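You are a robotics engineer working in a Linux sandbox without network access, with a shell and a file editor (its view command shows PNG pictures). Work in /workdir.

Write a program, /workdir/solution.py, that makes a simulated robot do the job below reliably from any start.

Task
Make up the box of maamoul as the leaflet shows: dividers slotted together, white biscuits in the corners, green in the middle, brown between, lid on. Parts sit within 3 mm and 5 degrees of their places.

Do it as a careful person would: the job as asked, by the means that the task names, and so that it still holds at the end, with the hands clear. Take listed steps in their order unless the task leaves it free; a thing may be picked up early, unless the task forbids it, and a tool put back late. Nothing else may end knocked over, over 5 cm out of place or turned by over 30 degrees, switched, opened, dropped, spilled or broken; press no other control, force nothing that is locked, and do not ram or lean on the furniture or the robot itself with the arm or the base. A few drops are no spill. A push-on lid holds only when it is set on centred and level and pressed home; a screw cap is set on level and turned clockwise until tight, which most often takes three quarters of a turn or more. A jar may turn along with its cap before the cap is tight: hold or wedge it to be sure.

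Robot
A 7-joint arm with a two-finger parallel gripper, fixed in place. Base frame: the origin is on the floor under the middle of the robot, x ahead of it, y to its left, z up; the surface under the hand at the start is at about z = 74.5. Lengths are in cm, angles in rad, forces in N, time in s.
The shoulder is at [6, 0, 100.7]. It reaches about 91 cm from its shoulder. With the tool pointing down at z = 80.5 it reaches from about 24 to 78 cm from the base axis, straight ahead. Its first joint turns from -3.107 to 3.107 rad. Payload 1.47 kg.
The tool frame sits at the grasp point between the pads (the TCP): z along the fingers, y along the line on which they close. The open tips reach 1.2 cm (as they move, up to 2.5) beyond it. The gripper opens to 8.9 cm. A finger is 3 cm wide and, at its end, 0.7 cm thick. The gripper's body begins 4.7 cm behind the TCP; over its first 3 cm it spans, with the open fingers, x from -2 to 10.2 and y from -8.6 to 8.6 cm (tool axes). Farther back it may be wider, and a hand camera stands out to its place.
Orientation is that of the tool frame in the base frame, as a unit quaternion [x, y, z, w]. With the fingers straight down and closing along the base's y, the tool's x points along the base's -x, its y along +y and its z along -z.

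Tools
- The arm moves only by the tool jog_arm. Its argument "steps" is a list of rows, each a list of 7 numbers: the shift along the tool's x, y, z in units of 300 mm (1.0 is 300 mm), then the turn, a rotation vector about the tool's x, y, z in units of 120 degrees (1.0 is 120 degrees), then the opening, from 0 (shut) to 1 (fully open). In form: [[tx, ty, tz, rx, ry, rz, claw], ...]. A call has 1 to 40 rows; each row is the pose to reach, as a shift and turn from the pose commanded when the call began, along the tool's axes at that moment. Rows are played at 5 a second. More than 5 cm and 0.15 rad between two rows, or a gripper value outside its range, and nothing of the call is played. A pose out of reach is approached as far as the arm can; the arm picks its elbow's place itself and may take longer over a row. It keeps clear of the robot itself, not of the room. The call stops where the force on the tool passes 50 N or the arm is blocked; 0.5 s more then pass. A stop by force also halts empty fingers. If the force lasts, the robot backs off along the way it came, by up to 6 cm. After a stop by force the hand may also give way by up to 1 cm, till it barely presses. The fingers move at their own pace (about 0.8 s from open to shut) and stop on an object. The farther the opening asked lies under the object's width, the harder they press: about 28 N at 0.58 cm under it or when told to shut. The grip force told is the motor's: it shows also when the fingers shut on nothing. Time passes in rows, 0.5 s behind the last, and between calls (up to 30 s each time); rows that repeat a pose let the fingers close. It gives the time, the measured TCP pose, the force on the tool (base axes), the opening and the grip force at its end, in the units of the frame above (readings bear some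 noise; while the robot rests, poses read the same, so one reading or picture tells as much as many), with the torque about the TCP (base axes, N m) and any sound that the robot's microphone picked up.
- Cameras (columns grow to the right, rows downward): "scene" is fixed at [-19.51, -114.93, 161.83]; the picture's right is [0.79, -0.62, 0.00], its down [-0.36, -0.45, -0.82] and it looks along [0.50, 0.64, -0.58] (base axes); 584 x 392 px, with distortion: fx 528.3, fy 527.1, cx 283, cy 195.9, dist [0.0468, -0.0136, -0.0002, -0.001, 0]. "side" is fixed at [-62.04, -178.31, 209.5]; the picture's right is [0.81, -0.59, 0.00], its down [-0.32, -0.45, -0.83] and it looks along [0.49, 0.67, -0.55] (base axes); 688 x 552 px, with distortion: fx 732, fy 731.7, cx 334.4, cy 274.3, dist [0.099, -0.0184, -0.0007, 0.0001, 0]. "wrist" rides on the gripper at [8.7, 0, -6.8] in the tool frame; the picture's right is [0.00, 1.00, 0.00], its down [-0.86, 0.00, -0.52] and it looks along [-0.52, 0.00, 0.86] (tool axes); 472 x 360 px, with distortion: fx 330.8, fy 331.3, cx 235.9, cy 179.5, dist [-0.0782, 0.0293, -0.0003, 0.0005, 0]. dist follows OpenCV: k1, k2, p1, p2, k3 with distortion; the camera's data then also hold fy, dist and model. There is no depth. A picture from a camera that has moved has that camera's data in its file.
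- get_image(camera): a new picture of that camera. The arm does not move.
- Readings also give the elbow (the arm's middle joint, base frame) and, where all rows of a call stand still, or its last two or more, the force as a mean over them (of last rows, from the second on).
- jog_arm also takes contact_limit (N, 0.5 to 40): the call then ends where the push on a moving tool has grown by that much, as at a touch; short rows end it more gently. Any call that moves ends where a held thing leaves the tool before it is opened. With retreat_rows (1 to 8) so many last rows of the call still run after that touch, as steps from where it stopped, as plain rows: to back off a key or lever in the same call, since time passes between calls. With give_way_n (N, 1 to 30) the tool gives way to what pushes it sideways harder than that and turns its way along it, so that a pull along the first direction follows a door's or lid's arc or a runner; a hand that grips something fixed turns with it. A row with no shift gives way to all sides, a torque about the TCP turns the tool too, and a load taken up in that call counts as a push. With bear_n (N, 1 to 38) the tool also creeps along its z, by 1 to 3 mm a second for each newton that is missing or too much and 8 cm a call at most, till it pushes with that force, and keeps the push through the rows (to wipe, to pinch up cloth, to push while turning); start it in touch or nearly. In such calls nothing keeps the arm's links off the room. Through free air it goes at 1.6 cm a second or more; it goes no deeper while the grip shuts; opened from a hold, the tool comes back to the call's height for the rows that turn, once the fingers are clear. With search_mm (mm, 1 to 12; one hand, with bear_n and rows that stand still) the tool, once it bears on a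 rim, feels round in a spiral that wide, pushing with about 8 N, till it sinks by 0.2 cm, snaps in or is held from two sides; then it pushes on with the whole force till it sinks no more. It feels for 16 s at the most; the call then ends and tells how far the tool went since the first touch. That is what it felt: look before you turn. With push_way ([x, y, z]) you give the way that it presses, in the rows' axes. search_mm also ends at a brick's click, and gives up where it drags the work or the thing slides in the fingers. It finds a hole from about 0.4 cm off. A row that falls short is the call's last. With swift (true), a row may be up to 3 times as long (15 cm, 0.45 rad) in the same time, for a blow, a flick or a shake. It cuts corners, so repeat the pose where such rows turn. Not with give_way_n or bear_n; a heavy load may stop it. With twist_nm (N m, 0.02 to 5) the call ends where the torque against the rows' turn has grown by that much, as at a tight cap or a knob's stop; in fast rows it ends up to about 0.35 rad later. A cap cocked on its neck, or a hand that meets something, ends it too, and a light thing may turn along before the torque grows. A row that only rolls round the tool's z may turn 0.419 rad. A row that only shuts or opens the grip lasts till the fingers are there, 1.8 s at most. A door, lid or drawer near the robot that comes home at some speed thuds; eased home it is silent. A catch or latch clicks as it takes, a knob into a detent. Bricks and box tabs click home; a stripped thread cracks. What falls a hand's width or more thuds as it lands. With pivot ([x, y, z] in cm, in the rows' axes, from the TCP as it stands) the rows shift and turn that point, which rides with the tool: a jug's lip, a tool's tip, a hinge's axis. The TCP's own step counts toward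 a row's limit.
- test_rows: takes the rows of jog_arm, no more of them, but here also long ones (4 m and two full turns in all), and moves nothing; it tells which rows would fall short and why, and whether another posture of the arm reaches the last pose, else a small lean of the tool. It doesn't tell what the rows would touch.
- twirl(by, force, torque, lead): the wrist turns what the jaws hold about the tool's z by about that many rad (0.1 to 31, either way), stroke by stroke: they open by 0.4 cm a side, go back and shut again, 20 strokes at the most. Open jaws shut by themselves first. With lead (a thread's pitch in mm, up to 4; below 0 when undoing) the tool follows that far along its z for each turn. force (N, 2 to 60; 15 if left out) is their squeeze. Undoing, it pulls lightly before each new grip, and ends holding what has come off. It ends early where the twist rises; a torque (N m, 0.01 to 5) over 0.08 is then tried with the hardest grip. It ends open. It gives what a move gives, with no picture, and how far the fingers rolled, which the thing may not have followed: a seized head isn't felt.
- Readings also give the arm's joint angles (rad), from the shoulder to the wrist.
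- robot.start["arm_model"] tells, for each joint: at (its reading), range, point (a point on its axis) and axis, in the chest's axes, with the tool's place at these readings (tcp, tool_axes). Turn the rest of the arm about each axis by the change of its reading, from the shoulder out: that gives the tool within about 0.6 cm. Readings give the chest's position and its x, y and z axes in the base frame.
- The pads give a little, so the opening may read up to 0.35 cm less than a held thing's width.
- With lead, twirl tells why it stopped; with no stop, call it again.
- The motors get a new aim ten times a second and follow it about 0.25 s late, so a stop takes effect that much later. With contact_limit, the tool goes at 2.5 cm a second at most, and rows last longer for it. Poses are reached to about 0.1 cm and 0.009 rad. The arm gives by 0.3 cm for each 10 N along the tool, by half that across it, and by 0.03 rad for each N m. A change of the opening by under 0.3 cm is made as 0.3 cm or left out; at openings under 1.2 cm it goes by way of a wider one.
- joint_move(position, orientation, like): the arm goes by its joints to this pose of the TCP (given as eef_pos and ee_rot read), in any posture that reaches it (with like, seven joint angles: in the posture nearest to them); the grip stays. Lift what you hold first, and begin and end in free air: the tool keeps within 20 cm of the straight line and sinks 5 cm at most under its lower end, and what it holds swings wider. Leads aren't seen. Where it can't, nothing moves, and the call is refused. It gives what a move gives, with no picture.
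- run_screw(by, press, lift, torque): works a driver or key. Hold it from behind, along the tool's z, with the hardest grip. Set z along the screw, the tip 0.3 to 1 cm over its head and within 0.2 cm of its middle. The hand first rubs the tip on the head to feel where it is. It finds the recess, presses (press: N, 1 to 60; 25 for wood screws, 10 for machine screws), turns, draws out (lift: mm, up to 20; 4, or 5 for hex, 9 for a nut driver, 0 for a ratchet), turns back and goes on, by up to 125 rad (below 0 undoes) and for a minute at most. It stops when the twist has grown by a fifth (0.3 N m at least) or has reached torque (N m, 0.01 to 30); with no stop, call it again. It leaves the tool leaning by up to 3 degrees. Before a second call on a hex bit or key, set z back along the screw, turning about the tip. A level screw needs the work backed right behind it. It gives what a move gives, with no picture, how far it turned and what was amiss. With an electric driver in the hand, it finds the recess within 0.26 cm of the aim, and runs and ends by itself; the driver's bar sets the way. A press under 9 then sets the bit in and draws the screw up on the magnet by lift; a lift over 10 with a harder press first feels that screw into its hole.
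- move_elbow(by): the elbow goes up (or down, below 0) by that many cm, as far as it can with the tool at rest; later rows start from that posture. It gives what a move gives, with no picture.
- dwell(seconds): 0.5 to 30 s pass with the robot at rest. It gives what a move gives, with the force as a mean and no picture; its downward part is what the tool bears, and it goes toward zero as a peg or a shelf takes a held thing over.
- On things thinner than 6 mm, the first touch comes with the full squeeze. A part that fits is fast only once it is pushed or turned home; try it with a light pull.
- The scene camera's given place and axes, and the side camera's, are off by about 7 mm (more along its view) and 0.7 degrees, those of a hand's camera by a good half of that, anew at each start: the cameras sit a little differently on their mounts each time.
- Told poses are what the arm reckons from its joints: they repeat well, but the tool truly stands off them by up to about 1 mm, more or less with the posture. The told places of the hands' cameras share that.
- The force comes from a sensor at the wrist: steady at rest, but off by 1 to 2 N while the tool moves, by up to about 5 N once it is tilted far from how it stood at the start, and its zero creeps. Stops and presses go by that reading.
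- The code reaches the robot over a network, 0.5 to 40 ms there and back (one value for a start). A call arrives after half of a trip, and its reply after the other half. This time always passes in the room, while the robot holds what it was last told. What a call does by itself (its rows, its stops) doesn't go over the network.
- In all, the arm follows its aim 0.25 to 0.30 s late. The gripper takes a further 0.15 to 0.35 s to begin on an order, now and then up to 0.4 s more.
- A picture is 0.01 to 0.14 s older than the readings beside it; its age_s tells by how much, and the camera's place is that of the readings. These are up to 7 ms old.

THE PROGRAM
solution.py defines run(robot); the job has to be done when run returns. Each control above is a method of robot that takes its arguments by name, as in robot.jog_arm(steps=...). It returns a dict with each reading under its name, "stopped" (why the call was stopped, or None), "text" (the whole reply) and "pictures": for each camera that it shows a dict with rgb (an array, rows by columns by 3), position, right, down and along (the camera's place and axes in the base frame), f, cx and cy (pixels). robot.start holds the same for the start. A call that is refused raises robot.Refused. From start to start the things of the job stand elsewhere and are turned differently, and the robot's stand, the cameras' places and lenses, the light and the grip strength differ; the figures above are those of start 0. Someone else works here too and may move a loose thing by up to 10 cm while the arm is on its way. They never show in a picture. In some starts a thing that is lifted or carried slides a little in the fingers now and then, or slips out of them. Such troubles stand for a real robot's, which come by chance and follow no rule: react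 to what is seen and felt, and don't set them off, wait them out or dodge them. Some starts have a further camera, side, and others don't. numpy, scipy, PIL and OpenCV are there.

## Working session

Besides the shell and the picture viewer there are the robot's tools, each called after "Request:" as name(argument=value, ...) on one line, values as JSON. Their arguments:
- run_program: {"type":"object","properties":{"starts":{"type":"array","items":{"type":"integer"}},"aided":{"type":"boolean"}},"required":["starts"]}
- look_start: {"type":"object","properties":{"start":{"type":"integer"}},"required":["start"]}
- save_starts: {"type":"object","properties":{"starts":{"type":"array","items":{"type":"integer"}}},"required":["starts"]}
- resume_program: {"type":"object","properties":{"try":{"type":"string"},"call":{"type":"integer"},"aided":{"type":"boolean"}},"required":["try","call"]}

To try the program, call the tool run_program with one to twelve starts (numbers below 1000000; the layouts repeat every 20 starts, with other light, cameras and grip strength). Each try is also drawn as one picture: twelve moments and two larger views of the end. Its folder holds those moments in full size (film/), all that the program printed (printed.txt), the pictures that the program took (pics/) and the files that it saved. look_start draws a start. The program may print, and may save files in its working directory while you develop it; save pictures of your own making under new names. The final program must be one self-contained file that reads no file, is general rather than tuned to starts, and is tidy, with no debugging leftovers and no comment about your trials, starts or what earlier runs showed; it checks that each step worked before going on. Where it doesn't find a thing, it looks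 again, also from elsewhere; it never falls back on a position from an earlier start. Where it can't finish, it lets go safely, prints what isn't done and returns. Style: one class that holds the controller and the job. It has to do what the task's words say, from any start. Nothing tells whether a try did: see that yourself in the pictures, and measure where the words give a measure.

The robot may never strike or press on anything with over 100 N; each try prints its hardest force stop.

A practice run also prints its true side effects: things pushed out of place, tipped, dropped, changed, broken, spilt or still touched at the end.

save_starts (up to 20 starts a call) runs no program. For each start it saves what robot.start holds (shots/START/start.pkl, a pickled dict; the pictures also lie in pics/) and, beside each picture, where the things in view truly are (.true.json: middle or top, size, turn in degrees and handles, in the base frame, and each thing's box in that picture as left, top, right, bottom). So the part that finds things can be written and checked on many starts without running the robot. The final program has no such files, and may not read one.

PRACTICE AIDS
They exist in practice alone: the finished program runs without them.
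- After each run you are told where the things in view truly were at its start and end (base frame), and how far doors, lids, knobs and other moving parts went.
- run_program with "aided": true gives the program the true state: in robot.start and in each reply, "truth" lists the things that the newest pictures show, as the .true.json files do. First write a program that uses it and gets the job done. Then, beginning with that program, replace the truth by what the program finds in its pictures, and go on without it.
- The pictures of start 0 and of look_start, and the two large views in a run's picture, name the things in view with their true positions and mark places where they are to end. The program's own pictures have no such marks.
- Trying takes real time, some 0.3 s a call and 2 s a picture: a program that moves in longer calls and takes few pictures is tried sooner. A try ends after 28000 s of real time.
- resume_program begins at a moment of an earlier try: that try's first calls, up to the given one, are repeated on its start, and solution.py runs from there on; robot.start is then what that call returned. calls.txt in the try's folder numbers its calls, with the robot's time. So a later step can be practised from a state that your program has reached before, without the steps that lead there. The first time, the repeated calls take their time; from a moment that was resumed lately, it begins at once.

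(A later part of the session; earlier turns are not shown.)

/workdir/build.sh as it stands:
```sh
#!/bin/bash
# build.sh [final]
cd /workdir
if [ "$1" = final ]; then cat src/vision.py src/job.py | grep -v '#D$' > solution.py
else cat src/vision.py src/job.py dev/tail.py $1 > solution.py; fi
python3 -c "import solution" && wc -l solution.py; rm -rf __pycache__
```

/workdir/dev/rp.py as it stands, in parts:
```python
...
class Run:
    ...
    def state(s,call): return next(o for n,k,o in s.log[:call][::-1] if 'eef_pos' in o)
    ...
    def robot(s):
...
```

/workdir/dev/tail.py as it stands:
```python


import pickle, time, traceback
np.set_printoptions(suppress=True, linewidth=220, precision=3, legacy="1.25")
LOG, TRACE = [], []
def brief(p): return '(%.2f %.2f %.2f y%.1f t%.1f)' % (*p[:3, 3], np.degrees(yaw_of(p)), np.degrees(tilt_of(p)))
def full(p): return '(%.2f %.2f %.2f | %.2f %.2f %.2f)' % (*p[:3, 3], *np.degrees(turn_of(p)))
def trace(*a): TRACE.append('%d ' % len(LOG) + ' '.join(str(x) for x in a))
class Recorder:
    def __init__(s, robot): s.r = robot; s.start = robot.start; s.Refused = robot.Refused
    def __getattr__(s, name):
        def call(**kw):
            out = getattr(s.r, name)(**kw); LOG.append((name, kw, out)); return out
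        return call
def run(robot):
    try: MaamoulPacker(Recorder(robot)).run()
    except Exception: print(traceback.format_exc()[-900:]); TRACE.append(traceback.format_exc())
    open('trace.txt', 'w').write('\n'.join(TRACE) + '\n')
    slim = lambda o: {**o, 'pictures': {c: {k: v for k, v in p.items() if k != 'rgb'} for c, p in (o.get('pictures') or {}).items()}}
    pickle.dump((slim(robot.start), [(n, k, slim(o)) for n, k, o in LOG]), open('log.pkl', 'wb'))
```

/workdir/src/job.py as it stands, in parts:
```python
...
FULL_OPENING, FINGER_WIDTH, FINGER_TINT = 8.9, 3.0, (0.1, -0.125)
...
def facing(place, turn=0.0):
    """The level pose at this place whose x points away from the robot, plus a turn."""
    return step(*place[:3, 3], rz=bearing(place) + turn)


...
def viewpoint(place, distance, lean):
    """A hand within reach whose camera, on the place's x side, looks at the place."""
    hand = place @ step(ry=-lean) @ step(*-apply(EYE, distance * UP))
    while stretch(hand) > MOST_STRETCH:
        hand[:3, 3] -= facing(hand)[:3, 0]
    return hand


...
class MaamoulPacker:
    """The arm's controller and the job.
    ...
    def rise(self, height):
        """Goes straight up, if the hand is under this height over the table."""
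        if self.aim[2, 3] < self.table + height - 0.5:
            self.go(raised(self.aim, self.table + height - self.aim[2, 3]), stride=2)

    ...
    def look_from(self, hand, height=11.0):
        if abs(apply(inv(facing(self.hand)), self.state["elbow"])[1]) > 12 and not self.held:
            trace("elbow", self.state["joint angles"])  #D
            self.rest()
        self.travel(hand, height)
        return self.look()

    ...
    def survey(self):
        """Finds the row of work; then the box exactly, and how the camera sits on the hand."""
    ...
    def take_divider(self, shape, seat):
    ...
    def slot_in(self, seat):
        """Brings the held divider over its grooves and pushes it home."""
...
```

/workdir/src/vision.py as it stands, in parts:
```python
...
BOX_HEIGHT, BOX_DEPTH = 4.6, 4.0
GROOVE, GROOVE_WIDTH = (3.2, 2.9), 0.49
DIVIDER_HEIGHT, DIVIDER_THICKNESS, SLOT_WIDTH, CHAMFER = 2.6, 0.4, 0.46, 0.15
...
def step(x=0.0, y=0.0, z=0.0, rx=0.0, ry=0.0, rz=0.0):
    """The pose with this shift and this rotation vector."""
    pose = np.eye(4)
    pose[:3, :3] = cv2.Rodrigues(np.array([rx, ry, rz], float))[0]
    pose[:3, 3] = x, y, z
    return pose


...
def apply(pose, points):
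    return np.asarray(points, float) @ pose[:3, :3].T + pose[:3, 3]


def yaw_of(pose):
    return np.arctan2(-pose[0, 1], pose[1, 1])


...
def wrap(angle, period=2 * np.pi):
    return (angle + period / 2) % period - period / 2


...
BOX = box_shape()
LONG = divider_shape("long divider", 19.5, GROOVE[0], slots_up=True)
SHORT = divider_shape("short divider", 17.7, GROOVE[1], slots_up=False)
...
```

Request:
run_program(starts=[100,101,102,103,104,105,106,107,108,109])

```text
start 100: the program ran to its end; ended at 612 s after 322 calls; force stops 0; side effects: none; picture: runs/019_start100/film.png
truly, at the start (base frame, cm): inlaid box middle [47.3, -21.8, 76.8], turned -90.0 degrees; long divider middle [48.4, 0.3, 76.3], turned 1.0 degrees; short divider middle [47.1, -41.5, 76.3], turned -8.0 degrees; long divider middle [48.5, -4.5, 76.3], turned 1.0 degrees; short divider middle [46.5, -46.0, 76.3], turned -8.0 degrees; walnut maamoul middle [40.6, 18.4, 76.3], turned -89.0 degrees; walnut maamoul middle [40.7, 12.4, 76.3], turned -52.0 degrees; walnut maamoul middle [48.1, 18.5, 76.3], turned -15.0 degrees; walnut maamoul middle [55.6, 18.6, 76.3], turned 22.0 degrees; date maamoul middle [40.8, 6.4, 76.0], turned -89.0 degrees; date maamoul middle [48.2, 12.5, 76.0], turned -52.0 degrees; date maamoul middle [47.0, 5.3, 76.0], turned -123.0 degrees; date maamoul middle [55.7, 12.6, 76.0], turned 22.0 degrees; pistachio maamoul middle [56.7, 4.8, 76.1], turned -99.0 degrees; inlaid box lid middle [44.8, -58.5, 76.6], turned -8.0 degrees; balcony door left sash middle [63.9, 39.1, 110.7], slid to 0.0 (shut 0.0, open 60.0)
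truly, at the end (base frame, cm): inlaid box middle [47.3, -21.8, 76.8], turned -90.0 degrees; long divider middle [44.5, -21.8, 76.4], turned -90.0 degrees; short divider middle [47.4, -25.0, 76.4], turned 0.0 degrees; long divider middle [50.3, -21.9, 76.4], turned -90.0 degrees; short divider middle [47.4, -18.6, 76.4], turned 0.0 degrees; walnut maamoul middle [53.2, -28.3, 76.4], turned -173.0 degrees; walnut maamoul middle [41.5, -28.3, 76.4], turned -35.0 degrees; walnut maamoul middle [53.2, -15.5, 76.4], turned -24.0 degrees; walnut maamoul middle [41.6, -15.4, 76.4], turned -121.0 degrees; date maamoul middle [47.4, -28.3, 76.1], turned 169.0 degrees; date maamoul middle [53.1, -21.8, 76.1], turned -70.0 degrees; date maamoul middle [41.6, -21.9, 76.1], turned -133.0 degrees; date maamoul middle [47.4, -15.5, 76.1], turned 44.0 degrees; pistachio maamoul middle [47.3, -21.9, 76.2], turned -172.0 degrees; inlaid box lid middle [47.4, -21.8, 80.1], turned 90.0 degrees; maamoul tray middle [48.3, 7.3, 75.1], turned -89.0 degrees
truly, parts that move: balcony door left sash slides from 0 (shut) to 600 (open) mm: 0 at the start, 0 to 0 on the way, 0 at the end
The box is made up.

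start 101: the program ran to its end; ended at 634 s after 330 calls; force stops 0; side effects: none; picture: runs/019_start101/film.png
truly, at the start (base frame, cm): inlaid box middle [53.1, -8.1, 76.8], turned -90.0 degrees; long divider middle [48.0, 14.8, 76.3], turned -2.0 degrees; short divider middle [42.9, -26.3, 76.3], turned 9.0 degrees; long divider middle [47.8, 10.0, 76.3], turned -2.0 degrees; short divider middle [43.6, -30.9, 76.3], turned 9.0 degrees; walnut maamoul middle [41.2, 33.3, 76.3], turned -92.0 degrees; walnut maamoul middle [41.0, 27.3, 76.3], turned -55.0 degrees; walnut maamoul middle [48.7, 33.0, 76.3], turned -18.0 degrees; walnut maamoul middle [56.2, 32.7, 76.3], turned 19.0 degrees; date maamoul middle [40.7, 21.3, 76.0], turned -92.0 degrees; date maamoul middle [48.5, 27.0, 76.0], turned -55.0 degrees; date maamoul middle [48.2, 21.0, 76.0], turned -18.0 degrees; date maamoul middle [56.0, 26.7, 76.0], turned 19.0 degrees; pistachio maamoul middle [55.7, 20.7, 76.1], turned -92.0 degrees; inlaid box lid middle [45.7, -43.3, 76.6], turned 9.0 degrees; balcony door left sash middle [63.9, 54.1, 110.7], slid to 0.0 (shut 0.0, open 60.0)
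truly, at the end (base frame, cm): inlaid box middle [53.3, -8.2, 76.8], turned -90.0 degrees; long divider middle [50.5, -8.2, 76.4], turned -90.0 degrees; short divider middle [53.3, -11.4, 76.4], turned 0.0 degrees; long divider middle [56.3, -8.2, 76.4], turned -90.0 degrees; short divider middle [53.4, -5.0, 76.4], turned 0.0 degrees; walnut maamoul middle [59.1, -14.7, 76.4], turned -177.0 degrees; walnut maamoul middle [59.1, -1.8, 76.4], turned -64.0 degrees; walnut maamoul middle [47.6, -14.7, 76.4], turned -18.0 degrees; walnut maamoul middle [47.6, -1.8, 76.4], turned -34.0 degrees; date maamoul middle [47.6, -8.2, 76.1], turned -125.0 degrees; date maamoul middle [53.4, -14.6, 76.1], turned -177.0 degrees; date maamoul middle [59.2, -8.3, 76.1], turned -45.0 degrees; date maamoul middle [53.4, -1.8, 76.1], turned 75.0 degrees; pistachio maamoul middle [53.3, -8.2, 76.2], turned -114.0 degrees; inlaid box lid middle [53.4, -8.2, 80.1], turned 90.0 degrees
truly, parts that move: balcony door left sash slides from 0 (shut) to 600 (open) mm: 0 at the start, 0 to 0 on the way, 0 at the end
The box is made up.

start 102: the program ran to its end; ended at 693 s after 356 calls; force stops 0; side effects: none; picture: runs/019_start102/film.png
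truly, at the start (base frame, cm): inlaid box middle [45.0, 29.0, 76.8], turned -41.0 degrees; long divider middle [31.3, 45.8, 76.3], turned 45.0 degrees; short divider middle [60.7, 15.5, 76.3], turned 44.0 degrees; long divider middle [34.7, 42.4, 76.3], turned 45.0 degrees; short divider middle [63.9, 12.2, 76.3], turned 44.0 degrees; walnut maamoul middle [13.1, 53.3, 76.3], turned -45.0 degrees; walnut maamoul middle [17.4, 49.1, 76.3], turned -8.0 degrees; walnut maamoul middle [18.4, 58.6, 76.3], turned 29.0 degrees; walnut maamoul middle [23.7, 63.9, 76.3], turned 66.0 degrees; date maamoul middle [21.6, 44.8, 76.0], turned -45.0 degrees; date maamoul middle [22.7, 54.4, 76.0], turned -8.0 degrees; date maamoul middle [26.9, 49.2, 76.0], turned 46.0 degrees; date maamoul middle [28.0, 59.7, 76.0], turned 66.0 degrees; pistachio maamoul middle [32.2, 55.4, 76.1], turned -45.0 degrees; inlaid box lid middle [71.3, 3.2, 76.6], turned -138.0 degrees; maamoul tray middle [26.4, 50.7, 75.1], turned -45.0 degrees
truly, at the end (base frame, cm): inlaid box middle [45.0, 28.9, 76.8], turned -41.0 degrees; long divider middle [43.1, 26.7, 76.4], turned -41.0 degrees; short divider middle [47.4, 26.8, 76.4], turned 49.0 degrees; long divider middle [46.9, 31.1, 76.4], turned -41.0 degrees; short divider middle [42.7, 31.0, 76.4], turned 49.0 degrees; walnut maamoul middle [46.1, 20.3, 76.4], turned -45.0 degrees; walnut maamoul middle [44.0, 37.5, 76.4], turned -18.0 degrees; walnut maamoul middle [53.6, 29.0, 76.4], turned -57.0 degrees; walnut maamoul middle [36.4, 28.8, 76.4], turned -71.0 degrees; date maamoul middle [49.8, 24.7, 76.1], turned -156.0 degrees; date maamoul middle [41.2, 24.5, 76.1], turned -51.0 degrees; date maamoul middle [48.9, 33.3, 76.1], turned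 16.0 degrees; date maamoul middle [40.2, 33.1, 76.1], turned 63.0 degrees; pistachio maamoul middle [45.0, 28.9, 76.2], turned -136.0 degrees; inlaid box lid middle [45.0, 28.9, 80.1], turned -41.0 degrees
Trouble with a white biscuit: the white biscuit is not where it was
The box is made up.

start 103: the program ran to its end; ended at 662 s after 353 calls; force stops 0; side effects: none; picture: runs/019_start103/film.png
truly, at the start (base frame, cm): inlaid box middle [47.5, 6.6, 76.8], turned -109.0 degrees; long divider middle [49.5, 30.2, 76.3], turned 0.0 degrees; short divider middle [45.9, -12.9, 76.3], turned 5.0 degrees; long divider middle [49.5, 25.4, 76.3], turned 0.0 degrees; short divider middle [46.3, -17.5, 76.3], turned 5.0 degrees; walnut maamoul middle [42.0, 48.4, 76.3], turned -90.0 degrees; walnut maamoul middle [42.0, 42.4, 76.3], turned -53.0 degrees; walnut maamoul middle [49.5, 48.4, 76.3], turned -16.0 degrees; walnut maamoul middle [57.0, 48.4, 76.3], turned 21.0 degrees; date maamoul middle [42.0, 36.4, 76.0], turned -90.0 degrees; date maamoul middle [49.5, 42.4, 76.0], turned -53.0 degrees; date maamoul middle [49.5, 36.4, 76.0], turned -16.0 degrees; date maamoul middle [57.0, 42.4, 76.0], turned 21.0 degrees; pistachio maamoul middle [57.0, 36.4, 76.1], turned -90.0 degrees; inlaid box lid middle [47.4, -30.0, 76.6], turned 5.0 degrees; divider tray middle [47.0, -25.0, 75.1], turned -85.0 degrees
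truly, at the end (base frame, cm): inlaid box middle [47.6, 6.9, 76.8], turned -109.0 degrees; long divider middle [44.8, 7.9, 76.4], turned 71.0 degrees; short divider middle [46.5, 3.9, 76.4], turned -19.0 degrees; long divider middle [50.3, 6.0, 76.4], turned 71.0 degrees; short divider middle [48.6, 9.9, 76.4], turned -19.0 degrees; walnut maamoul middle [55.1, 11.0, 76.4], turned -123.0 degrees; walnut maamoul middle [50.9, -1.0, 76.4], turned -163.0 degrees; walnut maamoul middle [39.9, 2.8, 76.4], turned -49.0 degrees; walnut maamoul middle [44.2, 15.0, 76.4], turned -134.0 degrees; date maamoul middle [45.5, 1.0, 76.1], turned 116.0 degrees; date maamoul middle [53.1, 5.0, 76.1], turned -118.0 degrees; date maamoul middle [42.1, 8.9, 76.1], turned -74.0 degrees; date maamoul middle [49.7, 12.9, 76.1], turned 57.0 degrees; pistachio maamoul middle [47.5, 6.9, 76.2], turned -145.0 degrees; inlaid box lid middle [47.6, 7.0, 80.1], turned 71.0 degrees
The box is made up.

start 104: the program ran to its end; ended at 628 s after 335 calls; force stops 0; side effects: none; picture: runs/019_start104/film.png
truly, at the start (base frame, cm): inlaid box middle [43.2, 33.7, 76.8], turned -44.0 degrees; long divider middle [26.2, 47.8, 76.3], turned 43.0 degrees; short divider middle [56.1, 21.1, 76.3], turned 37.0 degrees; long divider middle [29.5, 44.3, 76.3], turned 43.0 degrees; short divider middle [58.9, 17.4, 76.3], turned 37.0 degrees; walnut maamoul middle [8.3, 55.9, 76.3], turned -47.0 degrees; walnut maamoul middle [12.4, 51.5, 76.3], turned -10.0 degrees; walnut maamoul middle [13.8, 61.0, 76.3], turned 27.0 degrees; walnut maamoul middle [19.3, 66.2, 76.3], turned 64.0 degrees; date maamoul middle [16.5, 47.1, 76.0], turned -47.0 degrees; date maamoul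 middle [17.9, 56.7, 76.0], turned -10.0 degrees; date maamoul middle [22.0, 52.3, 76.0], turned 27.0 degrees; date maamoul middle [23.4, 61.8, 76.0], turned 64.0 degrees; pistachio maamoul middle [27.5, 57.4, 76.1], turned -47.0 degrees; inlaid box lid middle [66.4, 7.3, 76.6], turned 37.0 degrees; maamoul box leaflet middle [64.1, 53.7, 87.8], turned -52.0 degrees
truly, at the end (base frame, cm): inlaid box middle [43.2, 33.8, 76.8], turned -44.0 degrees; long divider middle [41.2, 31.7, 76.4], turned -44.0 degrees; short divider middle [45.5, 31.6, 76.4], turned 46.0 degrees; long divider middle [45.2, 35.9, 76.4], turned -44.0 degrees; short divider middle [40.9, 36.0, 76.4], turned 46.0 degrees; walnut maamoul middle [51.8, 33.6, 76.4], turned -132.0 degrees; walnut maamoul middle [42.6, 42.4, 76.4], turned -16.0 degrees; walnut maamoul middle [43.8, 25.1, 76.4], turned 29.0 degrees; walnut maamoul middle [34.7, 34.0, 76.4], turned -73.0 degrees; date maamoul middle [47.8, 29.3, 76.1], turned -169.0 degrees; date maamoul middle [47.3, 37.9, 76.1], turned -42.0 degrees; date maamoul middle [39.3, 29.7, 76.1], turned 3.0 degrees; date maamoul middle [38.6, 38.3, 76.1], turned 95.0 degrees; pistachio maamoul middle [43.2, 33.8, 76.2], turned -98.0 degrees; inlaid box lid middle [43.3, 33.8, 80.1], turned 136.0 degrees
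The box is made up.

start 105: the program ran to its end; ended at 647 s after 346 calls; force stops 0; side effects: none; picture: runs/019_start105/film.png
truly, at the start (base frame, cm): inlaid box middle [49.9, 23.8, 76.8], turned -50.0 degrees; long divider middle [34.8, 42.2, 76.3], turned 45.0 degrees; short divider middle [64.9, 12.7, 76.3], turned 36.0 degrees; long divider middle [38.2, 38.8, 76.3], turned 45.0 degrees; short divider middle [67.6, 8.9, 76.3], turned 36.0 degrees; walnut maamoul middle [16.7, 49.8, 76.3], turned -45.0 degrees; walnut maamoul middle [20.9, 45.5, 76.3], turned -8.0 degrees; walnut maamoul middle [22.0, 55.1, 76.3], turned 29.0 degrees; walnut maamoul middle [27.3, 60.4, 76.3], turned 66.0 degrees; date maamoul middle [25.2, 41.3, 76.0], turned -45.0 degrees; date maamoul middle [26.2, 50.9, 76.0], turned -8.0 degrees; date maamoul middle [30.5, 46.6, 76.0], turned 29.0 degrees; date maamoul middle [31.5, 56.2, 76.0], turned 66.0 degrees; pistachio maamoul middle [35.8, 51.9, 76.1], turned -45.0 degrees; inlaid box lid middle [75.0, -1.3, 76.6], turned 36.0 degrees; maamoul tray middle [29.9, 47.2, 75.1], turned -45.0 degrees
truly, at the end (base frame, cm): inlaid box middle [50.1, 23.9, 76.8], turned -50.0 degrees; long divider middle [47.9, 22.0, 76.4], turned -50.0 degrees; short divider middle [52.2, 21.5, 76.4], turned 40.0 degrees; long divider middle [52.4, 25.8, 76.4], turned -50.0 degrees; short divider middle [48.1, 26.4, 76.4], turned 40.0 degrees; walnut maamoul middle [58.6, 22.7, 76.4], turned -130.0 degrees; walnut maamoul middle [49.7, 15.3, 76.4], turned 1.0 degrees; walnut maamoul middle [50.4, 32.5, 76.4], turned 8.0 degrees; walnut maamoul middle [41.5, 25.1, 76.4], turned -11.0 degrees; date maamoul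 middle [54.2, 19.0, 76.1], turned -157.0 degrees; date maamoul middle [54.5, 27.6, 76.1], turned -41.0 degrees; date maamoul middle [45.7, 20.3, 76.1], turned 6.0 degrees; date maamoul middle [46.0, 28.8, 76.1], turned 95.0 degrees; pistachio maamoul middle [50.0, 24.0, 76.2], turned -107.0 degrees; inlaid box lid middle [50.1, 23.9, 80.1], turned 130.0 degrees
The box is made up.

start 106: the program ran to its end; ended at 610 s after 323 calls; force stops 0; side effects: none; picture: runs/019_start106/film.png
truly, at the start (base frame, cm): inlaid box middle [53.9, 23.8, 76.8], turned -42.0 degrees; long divider middle [35.6, 42.0, 76.3], turned 46.0 degrees; short divider middle [63.4, 10.3, 76.3], turned 42.0 degrees; long divider middle [39.1, 38.6, 76.3], turned 46.0 degrees; short divider middle [66.5, 6.9, 76.3], turned 42.0 degrees; walnut maamoul middle [17.4, 49.3, 76.3], turned -44.0 degrees; walnut maamoul middle [20.6, 45.0, 76.3], turned -45.0 degrees; walnut maamoul middle [22.6, 54.7, 76.3], turned 30.0 degrees; walnut maamoul middle [27.8, 60.0, 76.3], turned 67.0 degrees; date maamoul middle [26.0, 40.9, 76.0], turned -44.0 degrees; date maamoul middle [26.9, 50.5, 76.0], turned -7.0 degrees; date maamoul middle [31.2, 46.3, 76.0], turned 30.0 degrees; date maamoul middle [32.1, 55.8, 76.0], turned 67.0 degrees; pistachio maamoul middle [36.4, 51.7, 76.1], turned -44.0 degrees; inlaid box lid middle [75.0, -2.4, 76.6], turned 42.0 degrees
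truly, at the end (base frame, cm): inlaid box middle [54.0, 23.7, 76.8], turned -42.0 degrees; long divider middle [52.1, 21.6, 76.4], turned -42.0 degrees; short divider middle [56.4, 21.6, 76.4], turned 48.0 degrees; long divider middle [55.9, 25.8, 76.4], turned -42.0 degrees; short divider middle [51.7, 25.9, 76.4], turned 48.0 degrees; walnut maamoul middle [62.6, 23.6, 76.4], turned -132.0 degrees; walnut maamoul middle [54.8, 15.2, 76.4], turned -36.0 degrees; walnut maamoul middle [53.2, 32.3, 76.4], turned 18.0 degrees; walnut maamoul middle [45.4, 23.7, 76.4], turned -72.0 degrees; date maamoul middle [58.8, 19.3, 76.1], turned -148.0 degrees; date maamoul middle [57.9, 28.0, 76.1], turned -31.0 degrees; date maamoul middle [50.1, 19.4, 76.1], turned 16.0 degrees; date maamoul middle [49.2, 28.0, 76.1], turned 83.0 degrees; pistachio maamoul middle [54.0, 23.6, 76.2], turned -116.0 degrees; inlaid box lid middle [54.0, 23.8, 80.1], turned 138.0 degrees
The box is made up.

start 107: the program ran to its end; ended at 645 s after 355 calls; force stops 0; side effects: none; picture: runs/019_start107/film.png
truly, at the start (base frame, cm): inlaid box middle [52.3, -0.9, 76.8], turned -94.0 degrees; long divider middle [49.5, 20.2, 76.3], turned 0.0 degrees; short divider middle [47.6, -19.3, 76.3], turned -6.0 degrees; long divider middle [49.5, 15.4, 76.3], turned 0.0 degrees; short divider middle [47.2, -23.9, 76.3], turned -6.0 degrees; walnut maamoul middle [42.0, 38.4, 76.3], turned -90.0 degrees; walnut maamoul middle [42.0, 32.4, 76.3], turned -53.0 degrees; walnut maamoul middle [49.5, 38.4, 76.3], turned -16.0 degrees; walnut maamoul middle [57.0, 38.4, 76.3], turned 21.0 degrees; date maamoul middle [42.0, 26.4, 76.0], turned -90.0 degrees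; date maamoul middle [48.1, 32.6, 76.0], turned 1.0 degrees; date maamoul middle [49.5, 26.4, 76.0], turned -16.0 degrees; date maamoul middle [57.0, 32.4, 76.0], turned 21.0 degrees; pistachio maamoul middle [57.0, 26.4, 76.1], turned -90.0 degrees; inlaid box lid middle [45.9, -36.4, 76.6], turned -6.0 degrees; maamoul box leaflet middle [76.7, 6.3, 87.8], turned -90.0 degrees
truly, at the end (base frame, cm): inlaid box middle [52.3, -0.8, 76.8], turned -93.0 degrees; long divider middle [49.5, -0.7, 76.4], turned 87.0 degrees; short divider middle [52.2, -4.0, 76.4], turned -3.0 degrees; long divider middle [55.3, -1.0, 76.4], turned 87.0 degrees; short divider middle [52.5, 2.3, 76.4], turned -3.0 degrees; walnut maamoul middle [57.8, -7.6, 76.4], turned -177.0 degrees; walnut maamoul middle [46.2, -6.9, 76.4], turned -62.0 degrees; walnut maamoul middle [58.4, 5.2, 76.4], turned -23.0 degrees; walnut maamoul middle [46.9, 5.9, 76.4], turned -63.0 degrees; date maamoul middle [52.0, -7.2, 76.1], turned 138.0 degrees; date maamoul middle [58.2, -1.1, 76.1], turned -43.0 degrees; date maamoul middle [46.7, -0.5, 76.1], turned -47.0 degrees; date maamoul middle [52.8, 5.6, 76.1], turned 72.0 degrees; pistachio maamoul middle [52.4, -0.7, 76.2], turned -120.0 degrees; inlaid box lid middle [52.4, -0.8, 80.1], turned 86.0 degrees; maamoul box leaflet middle [76.7, 6.3, 87.8], turned -90.0 degrees
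The box is made up.

start 108: the program ran to its end; ended at 622 s after 330 calls; force stops 0; side effects: none; picture: runs/019_start108/film.png
truly, at the start (base frame, cm): inlaid box middle [51.0, -8.0, 76.8], turned -86.0 degrees; long divider middle [49.5, 15.2, 76.3], turned 0.0 degrees; short divider middle [43.8, -25.0, 76.3], turned 1.0 degrees; long divider middle [49.5, 10.4, 76.3], turned 0.0 degrees; short divider middle [43.9, -29.6, 76.3], turned 1.0 degrees; walnut maamoul middle [42.0, 33.4, 76.3], turned -90.0 degrees; walnut maamoul middle [42.0, 27.4, 76.3], turned -53.0 degrees; walnut maamoul middle [49.5, 33.4, 76.3], turned -16.0 degrees; walnut maamoul middle [57.0, 33.4, 76.3], turned 21.0 degrees; date maamoul middle [43.5, 19.5, 76.0], turned -179.0 degrees; date maamoul middle [49.5, 27.4, 76.0], turned -53.0 degrees; date maamoul middle [49.5, 21.4, 76.0], turned -16.0 degrees; date maamoul middle [57.0, 27.4, 76.0], turned 21.0 degrees; pistachio maamoul middle [57.0, 21.4, 76.1], turned -90.0 degrees; inlaid box lid middle [44.2, -42.2, 76.6], turned 1.0 degrees; maamoul tray middle [49.5, 22.2, 75.1], turned -90.0 degrees
truly, at the end (base frame, cm): inlaid box middle [51.0, -8.0, 76.8], turned -87.0 degrees; long divider middle [48.2, -8.2, 76.4], turned -87.0 degrees; short divider middle [51.2, -11.2, 76.4], turned 4.0 degrees; long divider middle [54.0, -7.9, 76.4], turned -87.0 degrees; short divider middle [50.9, -4.8, 76.4], turned 4.0 degrees; walnut maamoul middle [56.4, -1.3, 76.4], turned -93.0 degrees; walnut maamoul middle [57.2, -14.0, 76.4], turned -125.0 degrees; walnut maamoul middle [45.6, -14.7, 76.4], turned -14.0 degrees; walnut maamoul middle [45.0, -1.9, 76.4], turned -120.0 degrees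; date maamoul middle [45.3, -8.4, 76.1], turned 158.0 degrees; date maamoul middle [51.4, -14.4, 76.1], turned -171.0 degrees; date maamoul middle [56.9, -7.7, 76.1], turned -42.0 degrees; date maamoul middle [50.6, -1.6, 76.1], turned 42.0 degrees; pistachio maamoul middle [51.0, -8.0, 76.2], turned -157.0 degrees; inlaid box lid middle [51.0, -8.0, 80.1], turned 93.0 degrees
The box is made up.

start 109: the program ran to its end; ended at 690 s after 374 calls; force stops 0; side effects: none; picture: runs/019_start109/film.png
truly, at the start (base frame, cm): inlaid box middle [48.6, 35.9, 76.8], turned -33.0 degrees; long divider middle [31.7, 54.1, 76.3], turned 45.0 degrees; short divider middle [60.5, 21.0, 76.3], turned 41.0 degrees; long divider middle [35.1, 50.7, 76.3], turned 45.0 degrees; short divider middle [63.6, 17.6, 76.3], turned 41.0 degrees; walnut maamoul middle [13.6, 61.7, 76.3], turned -45.0 degrees; walnut maamoul middle [17.8, 57.5, 76.3], turned -8.0 degrees; walnut maamoul middle [18.9, 67.0, 76.3], turned 29.0 degrees; walnut maamoul middle [24.2, 72.3, 76.3], turned 66.0 degrees; date maamoul middle [22.0, 53.2, 76.0], turned -45.0 degrees; date maamoul middle [23.1, 62.8, 76.0], turned -8.0 degrees; date maamoul middle [27.4, 58.5, 76.0], turned 29.0 degrees; date maamoul middle [28.4, 68.1, 76.0], turned 66.0 degrees; pistachio maamoul middle [32.7, 63.8, 76.1], turned -45.0 degrees; inlaid box lid middle [71.9, 8.1, 76.6], turned 41.0 degrees; divider tray middle [68.6, 11.9, 75.1], turned -49.0 degrees
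truly, at the end (base frame, cm): inlaid box middle [48.9, 36.1, 76.8], turned -33.0 degrees; long divider middle [47.4, 33.7, 76.4], turned -33.0 degrees; short divider middle [51.6, 34.3, 76.4], turned 57.0 degrees; long divider middle [50.5, 38.5, 76.4], turned -33.0 degrees; short divider middle [46.3, 37.8, 76.4], turned 57.0 degrees; walnut maamoul middle [57.4, 37.4, 76.4], turned -119.0 degrees; walnut maamoul middle [46.8, 44.4, 76.4], turned -5.0 degrees; walnut maamoul middle [51.2, 27.9, 76.4], turned -12.0 degrees; walnut maamoul middle [40.4, 34.8, 76.4], turned -43.0 degrees; date maamoul middle [54.2, 32.6, 76.1], turned -151.0 degrees; date maamoul middle [52.1, 40.9, 76.1], turned -50.0 degrees; date maamoul middle [45.8, 31.3, 76.1], turned -29.0 degrees; date maamoul middle [43.5, 39.6, 76.1], turned 69.0 degrees; pistachio maamoul middle [48.9, 36.2, 76.2], turned -153.0 degrees; inlaid box lid middle [49.0, 36.1, 80.1], turned 147.0 degrees
Trouble with a brown biscuit: the brown biscuit is not where it was
The box is made up.
```

```bash
cd /workdir && mkdir -p keep && cp solution.py keep/solution_019.py && cp -r src keep/src_019; ls runs/019_start109 ; cat runs/019_start109/printed.txt | cut -c1-200; grep -rl "truly" runs/019_start109 | head
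```

```text
calls.txt
film
film.png
pics
printed.txt
solution.py
Trouble with a brown biscuit: the brown biscuit is not where it was
The box is made up.
```

View /workdir/runs/019_start109/film.png

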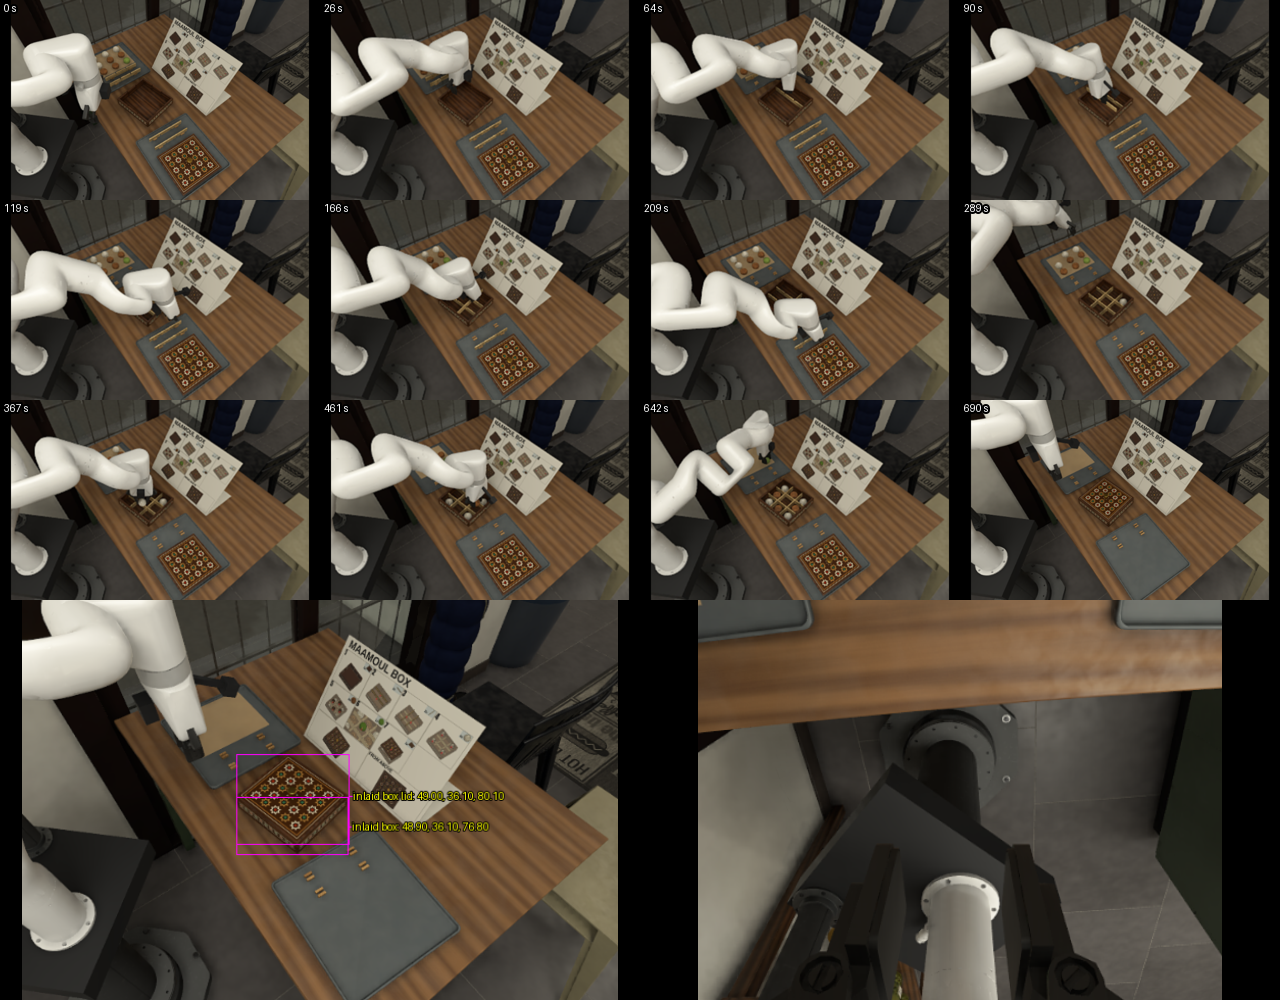

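```bash
cd /workdir && cat > dev/chk.py <<'E'
"""stdin lines: start boxx boxy yaw  then x y of: 4 dividers, 4 white, 4 brown, green, lid"""
import sys,numpy as np
P=[[2.9j,-2.9j,3.2,-3.2]]*4+[[a*6.4+b*5.8j for a in(1,-1) for b in(1,-1)]]*4+[[6.4,-6.4,5.8j,-5.8j]]*4+[[0],[0]]
for l in sys.stdin:
    v=list(map(float,l.split())); z=(np.array(v[4::2])+1j*np.array(v[5::2])-v[1]-1j*v[2])*np.exp(-1j*np.radians(v[3]))
    e=[min(abs(p-np.array(q))) for p,q in zip(z,P)]; assert len(e)==14
    cells={q[int(np.argmin(abs(p-np.array(q))))] for p,q in zip(z[:13],P)}
    print(int(v[0]),'distinct places',len(cells),'worst mm: dividers %.1f biscuits %.1f lid %.1f'%(10*max(e[:4]),10*max(e[4:13]),10*e[13]))
E
python3 dev/chk.py <<'E'
100 47.3 -21.8 -90 44.5 -21.8 47.4 -25.0 50.3 -21.9 47.4 -18.6 53.2 -28.3 41.5 -28.3 53.2 -15.5 41.6 -15.4 47.4 -28.3 53.1 -21.8 41.6 -21.9 47.4 -15.5 47.3 -21.9 47.4 -21.8
101 53.3 -8.2 -90 50.5 -8.2 53.3 -11.4 56.3 -8.2 53.4 -5.0 59.1 -14.7 59.1 -1.8 47.6 -14.7 47.6 -1.8 47.6 -8.2 53.4 -14.6 59.2 -8.3 53.4 -1.8 53.3 -8.2 53.4 -8.2
102 45.0 28.9 -41 43.1 26.7 47.4 26.8 46.9 31.1 42.7 31.0 46.1 20.3 44.0 37.5 53.6 29.0 36.4 28.8 49.8 24.7 41.2 24.5 48.9 33.3 40.2 33.1 45.0 28.9 45.0 28.9
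103 47.6 6.9 -109 44.8 7.9 46.5 3.9 50.3 6.0 48.6 9.9 55.1 11.0 50.9 -1.0 39.9 2.8 44.2 15.0 45.5 1.0 53.1 5.0 42.1 8.9 49.7 12.9 47.5 6.9 47.6 7.0
104 43.2 33.8 -44 41.2 31.7 45.5 31.6 45.2 35.9 40.9 36.0 51.8 33.6 42.6 42.4 43.8 25.1 34.7 34.0 47.8 29.3 47.3 37.9 39.3 29.7 38.6 38.3 43.2 33.8 43.3 33.8
105 50.1 23.9 -50 47.9 22.0 52.2 21.5 52.4 25.8 48.1 26.4 58.6 22.7 49.7 15.3 50.4 32.5 41.5 25.1 54.2 19.0 54.5 27.6 45.7 20.3 46.0 28.8 50.0 24.0 50.1 23.9
106 54.0 23.7 -42 52.1 21.6 56.4 21.6 55.9 25.8 51.7 25.9 62.6 23.6 54.8 15.2 53.2 32.3 45.4 23.7 58.8 19.3 57.9 28.0 50.1 19.4 49.2 28.0 54.0 23.6 54.0 23.8
107 52.3 -0.8 -93 49.5 -0.7 52.2 -4.0 55.3 -1.0 52.5 2.3 57.8 -7.6 46.2 -6.9 58.4 5.2 46.9 5.9 52.0 -7.2 58.2 -1.1 46.7 -0.5 52.8 5.6 52.4 -0.7 52.4 -0.8
108 51.0 -8.0 -87 48.2 -8.2 51.2 -11.2 54.0 -7.9 50.9 -4.8 56.4 -1.3 57.2 -14.0 45.6 -14.7 45.0 -1.9 45.3 -8.4 51.4 -14.4 56.9 -7.7 50.6 -1.6 51.0 -8.0 51.0 -8.0
109 48.9 36.1 -33 47.4 33.7 51.6 34.3 50.5 38.5 46.3 37.8 57.4 37.4 46.8 44.4 51.2 27.9 40.4 34.8 54.2 32.6 52.1 40.9 45.8 31.3 43.5 39.6 48.9 36.2 49.0 36.1
E
```

```text
100 distinct places 13 worst mm: dividers 1.4 biscuits 1.4 lid 1.0
101 distinct places 13 worst mm: dividers 1.0 biscuits 1.4 lid 1.0
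102 distinct places 13 worst mm: dividers 1.2 biscuits 1.0 lid 0.0
103 distinct places 13 worst mm: dividers 0.8 biscuits 1.6 lid 1.0
104 distinct places 13 worst mm: dividers 0.2 biscuits 1.5 lid 1.0
105 distinct places 13 worst mm: dividers 0.9 biscuits 1.4 lid 0.0
106 distinct places 13 worst mm: dividers 1.0 biscuits 1.3 lid 1.0
107 distinct places 13 worst mm: dividers 1.1 biscuits 1.9 lid 1.0
108 distinct places 13 worst mm: dividers 1.2 biscuits 1.3 lid 0.0
109 distinct places 13 worst mm: dividers 0.9 biscuits 1.8 lid 1.0
```

```bash
cd /workdir
cat > dev/drop.py <<'E'

import random
DROP = SimpleNamespace(kinds=(), rows=(3, 10), armed=False, done=set())
_take_hold, _jog = MaamoulPacker.take_hold, MaamoulPacker.jog
def take_hold(self, shape, pose):
    _take_hold(self, shape, pose)
    key = len(self.packed), getattr(self, "skipped", 0)
    DROP.armed = any(shape is k for k in DROP.kinds) and key not in DROP.done
    DROP.done.add(key)
def jog(self, poses, openings=None, **options):
    if DROP.armed and self.held and len(poses) > 7 and not options:
        DROP.armed = False
        r = min(random.randint(*DROP.rows), len(poses) - 2)
        poses = poses[:r + 3]
        wide = self.opening + 0.4 if self.held.shape.round else self.state["opening"] + 1.0
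        _jog(self, poses, [self.opening] * (r - 1) + [wide] * (len(poses) - r + 1))
        trace("DROPPED", self.held.shape.name, "row", r, "from", brief(self.held.source))
        self.held = None
        self.robot.dwell(seconds=2)
        raise RuntimeError("left the tool")
    return _jog(self, poses, openings, **options)
MaamoulPacker.take_hold, MaamoulPacker.jog = take_hold, jog
E
cat dev/drop.py > dev/x4.py; cat >> dev/x4.py <<'E'
print = lambda *a: None
def experiment(self):
    self.survey()
    DROP.kinds = (LONG, SHORT)
    top = DIVIDER_HEIGHT - BOX_DEPTH
    parts = [(LONG, step(y=s * GROOVE[1], z=top)) for s in (1, -1)] + [(SHORT, step(x=s * GROOVE[0], z=top, rz=np.pi / 2)) for s in (1, -1)]
    for self.skipped, (shape, seat) in enumerate(parts):
        try: self.take_divider(shape, seat); self.slot_in(seat)
        except (RuntimeError, LookupError) as e: trace("E", e)
        self.rise(10); self.opening = FULL_OPENING
        mid = 0.7 * self.homes[shape.name] + 0.3 * self.homes[BOX.name]
        for turn in (0, 1.2): self.look_from(viewpoint(facing(mid, turn), 32, 0.3))
        T = LOG[-1][2]["truth"]
        trace("STATE", [(t["name"][:5], np.round(apply(inv(self.box), t["centre"]), 1).tolist(), round(wrap(t["yaw"] - np.degrees(yaw_of(self.box)), 180)), t["tilt"], t["foot_top_z"]) for t in T if t["name"] == shape.name])
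MaamoulPacker.run = experiment
E
./build.sh dev/x4.py
```

```text
1142 solution.py
```

Request:
run_program(starts=[1,3,5,12], aided=true)

```text
start 1: the program ran to its end; ended at 139 s after 79 calls; force stops 0; side effects: none; picture: runs/020_start1/film.png
truly, at the start (base frame, cm): inlaid box middle [53.1, -8.1, 76.8], turned -90.0 degrees; long divider middle [48.0, 14.8, 76.3], turned -2.0 degrees; short divider middle [42.9, -26.4, 76.3], turned 9.0 degrees; long divider middle [47.8, 10.0, 76.3], turned -2.0 degrees; short divider middle [43.6, -30.9, 76.3], turned 9.0 degrees; walnut maamoul middle [41.2, 33.3, 76.3], turned -92.0 degrees; walnut maamoul middle [41.0, 27.3, 76.3], turned -55.0 degrees; walnut maamoul middle [48.7, 33.0, 76.3], turned -18.0 degrees; walnut maamoul middle [56.2, 32.7, 76.3], turned 19.0 degrees; date maamoul middle [40.7, 21.3, 76.0], turned -92.0 degrees; date maamoul middle [48.5, 27.0, 76.0], turned -55.0 degrees; date maamoul middle [48.2, 21.0, 76.0], turned -18.0 degrees; date maamoul middle [56.0, 26.7, 76.0], turned 19.0 degrees; pistachio maamoul middle [55.7, 20.7, 76.1], turned -92.0 degrees; inlaid box lid middle [45.7, -43.3, 76.6], turned 9.0 degrees; maamoul tray middle [48.3, 21.8, 75.1], turned -92.0 degrees
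truly, at the end (base frame, cm): inlaid box middle [53.1, -8.1, 76.8], turned -90.0 degrees; long divider middle [48.0, 14.8, 76.3], turned -2.0 degrees; short divider middle [47.1, -20.1, 75.4], turned 4.0 degrees; long divider middle [48.9, 6.6, 75.9], turned -11.0 degrees; short divider middle [48.0, -20.9, 75.3], turned 7.0 degrees; walnut maamoul middle [41.2, 33.3, 76.3], turned -92.0 degrees; walnut maamoul middle [41.0, 27.3, 76.3], turned -55.0 degrees; walnut maamoul middle [48.7, 33.0, 76.3], turned -18.0 degrees; walnut maamoul middle [56.2, 32.7, 76.3], turned 19.0 degrees; date maamoul middle [40.7, 21.3, 76.0], turned -92.0 degrees; date maamoul middle [48.5, 27.0, 76.0], turned -55.0 degrees; date maamoul middle [48.2, 21.0, 76.0], turned -18.0 degrees; date maamoul middle [56.0, 26.7, 76.0], turned 19.0 degrees; pistachio maamoul middle [55.7, 20.7, 76.1], turned -92.0 degrees; inlaid box lid middle [45.7, -43.4, 76.6], turned 9.0 degrees; divider tray middle [44.9, -38.4, 75.1], turned -81.0 degrees

start 3: the program ran to its end; ended at 140 s after 81 calls; force stops 0; side effects: none; picture: runs/020_start3/film.png
truly, at the start (base frame, cm): inlaid box middle [47.4, 6.6, 76.8], turned -109.0 degrees; long divider middle [49.5, 30.2, 76.3], turned 0.0 degrees; short divider middle [45.9, -12.9, 76.3], turned 5.0 degrees; long divider middle [49.5, 25.4, 76.3], turned 0.0 degrees; short divider middle [46.3, -17.5, 76.3], turned 5.0 degrees; walnut maamoul middle [42.0, 48.4, 76.3], turned -90.0 degrees; walnut maamoul middle [42.0, 42.4, 76.3], turned -53.0 degrees; walnut maamoul middle [49.5, 48.4, 76.3], turned -16.0 degrees; walnut maamoul middle [57.0, 48.4, 76.3], turned 21.0 degrees; date maamoul middle [42.0, 36.4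, 76.0], turned -90.0 degrees; date maamoul middle [49.5, 42.4, 76.0], turned -53.0 degrees; date maamoul middle [49.5, 36.4, 76.0], turned -16.0 degrees; date maamoul middle [57.0, 42.4, 76.0], turned 21.0 degrees; pistachio maamoul middle [57.0, 36.4, 76.1], turned -90.0 degrees; inlaid box lid middle [47.4, -30.0, 76.6], turned 5.0 degrees; divider tray middle [47.0, -25.0, 75.1], turned -85.0 degrees
truly, at the end (base frame, cm): inlaid box middle [47.4, 6.6, 76.8], turned -109.0 degrees; long divider middle [48.6, 22.8, 75.9], turned 14.0 degrees; short divider middle [46.0, -15.2, 75.2], turned 4.0 degrees; long divider middle [50.4, 12.9, 78.4], turned 37.0 degrees; short divider middle [47.2, 1.3, 77.5], turned -7.0 degrees; walnut maamoul middle [42.0, 48.4, 76.3], turned -90.0 degrees; walnut maamoul middle [42.0, 42.4, 76.3], turned -53.0 degrees; walnut maamoul middle [49.5, 48.4, 76.3], turned -16.0 degrees; walnut maamoul middle [57.0, 48.4, 76.3], turned 21.0 degrees; date maamoul middle [42.0, 36.4, 76.0], turned -90.0 degrees; date maamoul middle [49.5, 42.4, 76.0], turned -53.0 degrees; date maamoul middle [49.5, 36.4, 76.0], turned -16.0 degrees; date maamoul middle [57.0, 42.4, 76.0], turned 21.0 degrees; pistachio maamoul middle [57.0, 36.4, 76.1], turned -90.0 degrees; inlaid box lid middle [47.4, -30.0, 76.6], turned 5.0 degrees; divider tray middle [47.0, -25.0, 75.1], turned -85.0 degrees

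start 5: the program ran to its end; ended at 137 s after 80 calls; force stops 0; side effects: none; picture: runs/020_start5/film.png
truly, at the start (base frame, cm): inlaid box middle [49.9, 23.8, 76.8], turned -50.0 degrees; long divider middle [34.8, 42.2, 76.3], turned 45.0 degrees; short divider middle [64.9, 12.7, 76.3], turned 36.0 degrees; long divider middle [38.2, 38.8, 76.3], turned 45.0 degrees; short divider middle [67.6, 8.9, 76.3], turned 36.0 degrees; walnut maamoul middle [16.7, 49.8, 76.3], turned -45.0 degrees; walnut maamoul middle [20.9, 45.5, 76.3], turned -8.0 degrees; walnut maamoul middle [22.0, 55.1, 76.3], turned 29.0 degrees; walnut maamoul middle [27.3, 60.4, 76.3], turned 66.0 degrees; date maamoul middle [25.2, 41.3, 76.0], turned -45.0 degrees; date maamoul middle [26.2, 50.9, 76.0], turned -8.0 degrees; date maamoul middle [30.5, 46.6, 76.0], turned 29.0 degrees; date maamoul middle [31.5, 56.2, 76.0], turned 66.0 degrees; pistachio maamoul middle [35.8, 51.9, 76.1], turned -45.0 degrees; inlaid box lid middle [75.0, -1.3, 76.6], turned 36.0 degrees; maamoul tray middle [29.9, 47.2, 75.1], turned -45.0 degrees
truly, at the end (base frame, cm): inlaid box middle [49.9, 23.8, 76.8], turned -50.0 degrees; long divider middle [36.5, 39.5, 75.7], turned 38.0 degrees; short divider middle [61.4, 16.1, 74.7], turned 35.0 degrees; long divider middle [46.0, 27.8, 77.7], turned 11.0 degrees; short divider middle [60.4, 15.7, 75.4], turned 30.0 degrees; walnut maamoul middle [16.7, 49.8, 76.3], turned -45.0 degrees; walnut maamoul middle [20.9, 45.5, 76.3], turned -8.0 degrees; walnut maamoul middle [22.0, 55.1, 76.3], turned 29.0 degrees; walnut maamoul middle [27.3, 60.4, 76.3], turned 66.0 degrees; date maamoul middle [25.2, 41.3, 76.0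], turned -45.0 degrees; date maamoul middle [26.2, 50.8, 76.0], turned -8.0 degrees; date maamoul middle [30.5, 46.6, 76.0], turned 29.0 degrees; date maamoul middle [31.5, 56.1, 76.0], turned 66.0 degrees; pistachio maamoul middle [35.8, 51.9, 76.1], turned -45.0 degrees; inlaid box lid middle [75.0, -1.3, 76.6], turned 36.0 degrees; divider tray middle [72.0, 2.8, 75.1], turned -54.0 degrees

start 12: the program ran to its end; ended at 132 s after 79 calls; force stops 0; side effects: none; picture: runs/020_start12/film.png
truly, at the start (base frame, cm): inlaid box middle [51.1, 27.4, 76.8], turned -47.0 degrees; long divider middle [33.4, 41.1, 76.3], turned 46.0 degrees; short divider middle [64.8, 13.2, 76.3], turned 31.0 degrees; long divider middle [36.9, 37.8, 76.3], turned 46.0 degrees; short divider middle [67.1, 9.3, 76.3], turned 31.0 degrees; walnut maamoul middle [15.2, 48.5, 76.3], turned -44.0 degrees; walnut maamoul middle [19.5, 44.3, 76.3], turned -7.0 degrees; walnut maamoul middle [20.4, 53.9, 76.3], turned 30.0 degrees; walnut maamoul middle [25.6, 59.2, 76.3], turned 67.0 degrees; date maamoul middle [23.7, 40.1, 76.0], turned -44.0 degrees; date maamoul middle [24.7, 49.7, 76.0], turned -7.0 degrees; date maamoul middle [29.0, 45.5, 76.0], turned 30.0 degrees; date maamoul middle [29.9, 55.0, 76.0], turned 67.0 degrees; pistachio maamoul middle [34.2, 50.8, 76.1], turned -44.0 degrees; inlaid box lid middle [73.6, -1.5, 76.6], turned 31.0 degrees; maamoul tray middle [28.4, 46.0, 75.1], turned -44.0 degrees
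truly, at the end (base frame, cm): inlaid box middle [51.1, 27.4, 76.8], turned -47.0 degrees; long divider middle [33.4, 41.0, 76.3], turned 46.0 degrees; short divider middle [63.4, 14.3, 76.0], turned 19.0 degrees; long divider middle [40.0, 36.2, 75.9], turned 37.0 degrees; short divider middle [60.1, 17.0, 75.8], turned 36.0 degrees; walnut maamoul middle [15.2, 48.5, 76.3], turned -44.0 degrees; walnut maamoul middle [19.5, 44.3, 76.3], turned -7.0 degrees; walnut maamoul middle [20.4, 53.9, 76.3], turned 30.0 degrees; walnut maamoul middle [25.6, 59.2, 76.3], turned 67.0 degrees; date maamoul middle [23.7, 40.1, 76.0], turned -44.0 degrees; date maamoul middle [24.7, 49.7, 76.0], turned -7.0 degrees; date maamoul middle [29.0, 45.5, 76.0], turned 30.0 degrees; date maamoul middle [29.9, 55.0, 76.0], turned 67.0 degrees; pistachio maamoul middle [34.2, 50.8, 76.1], turned -44.0 degrees; inlaid box lid middle [73.6, -1.5, 76.6], turned 31.0 degrees; divider tray middle [71.1, 2.8, 75.1], turned -59.0 degrees
```

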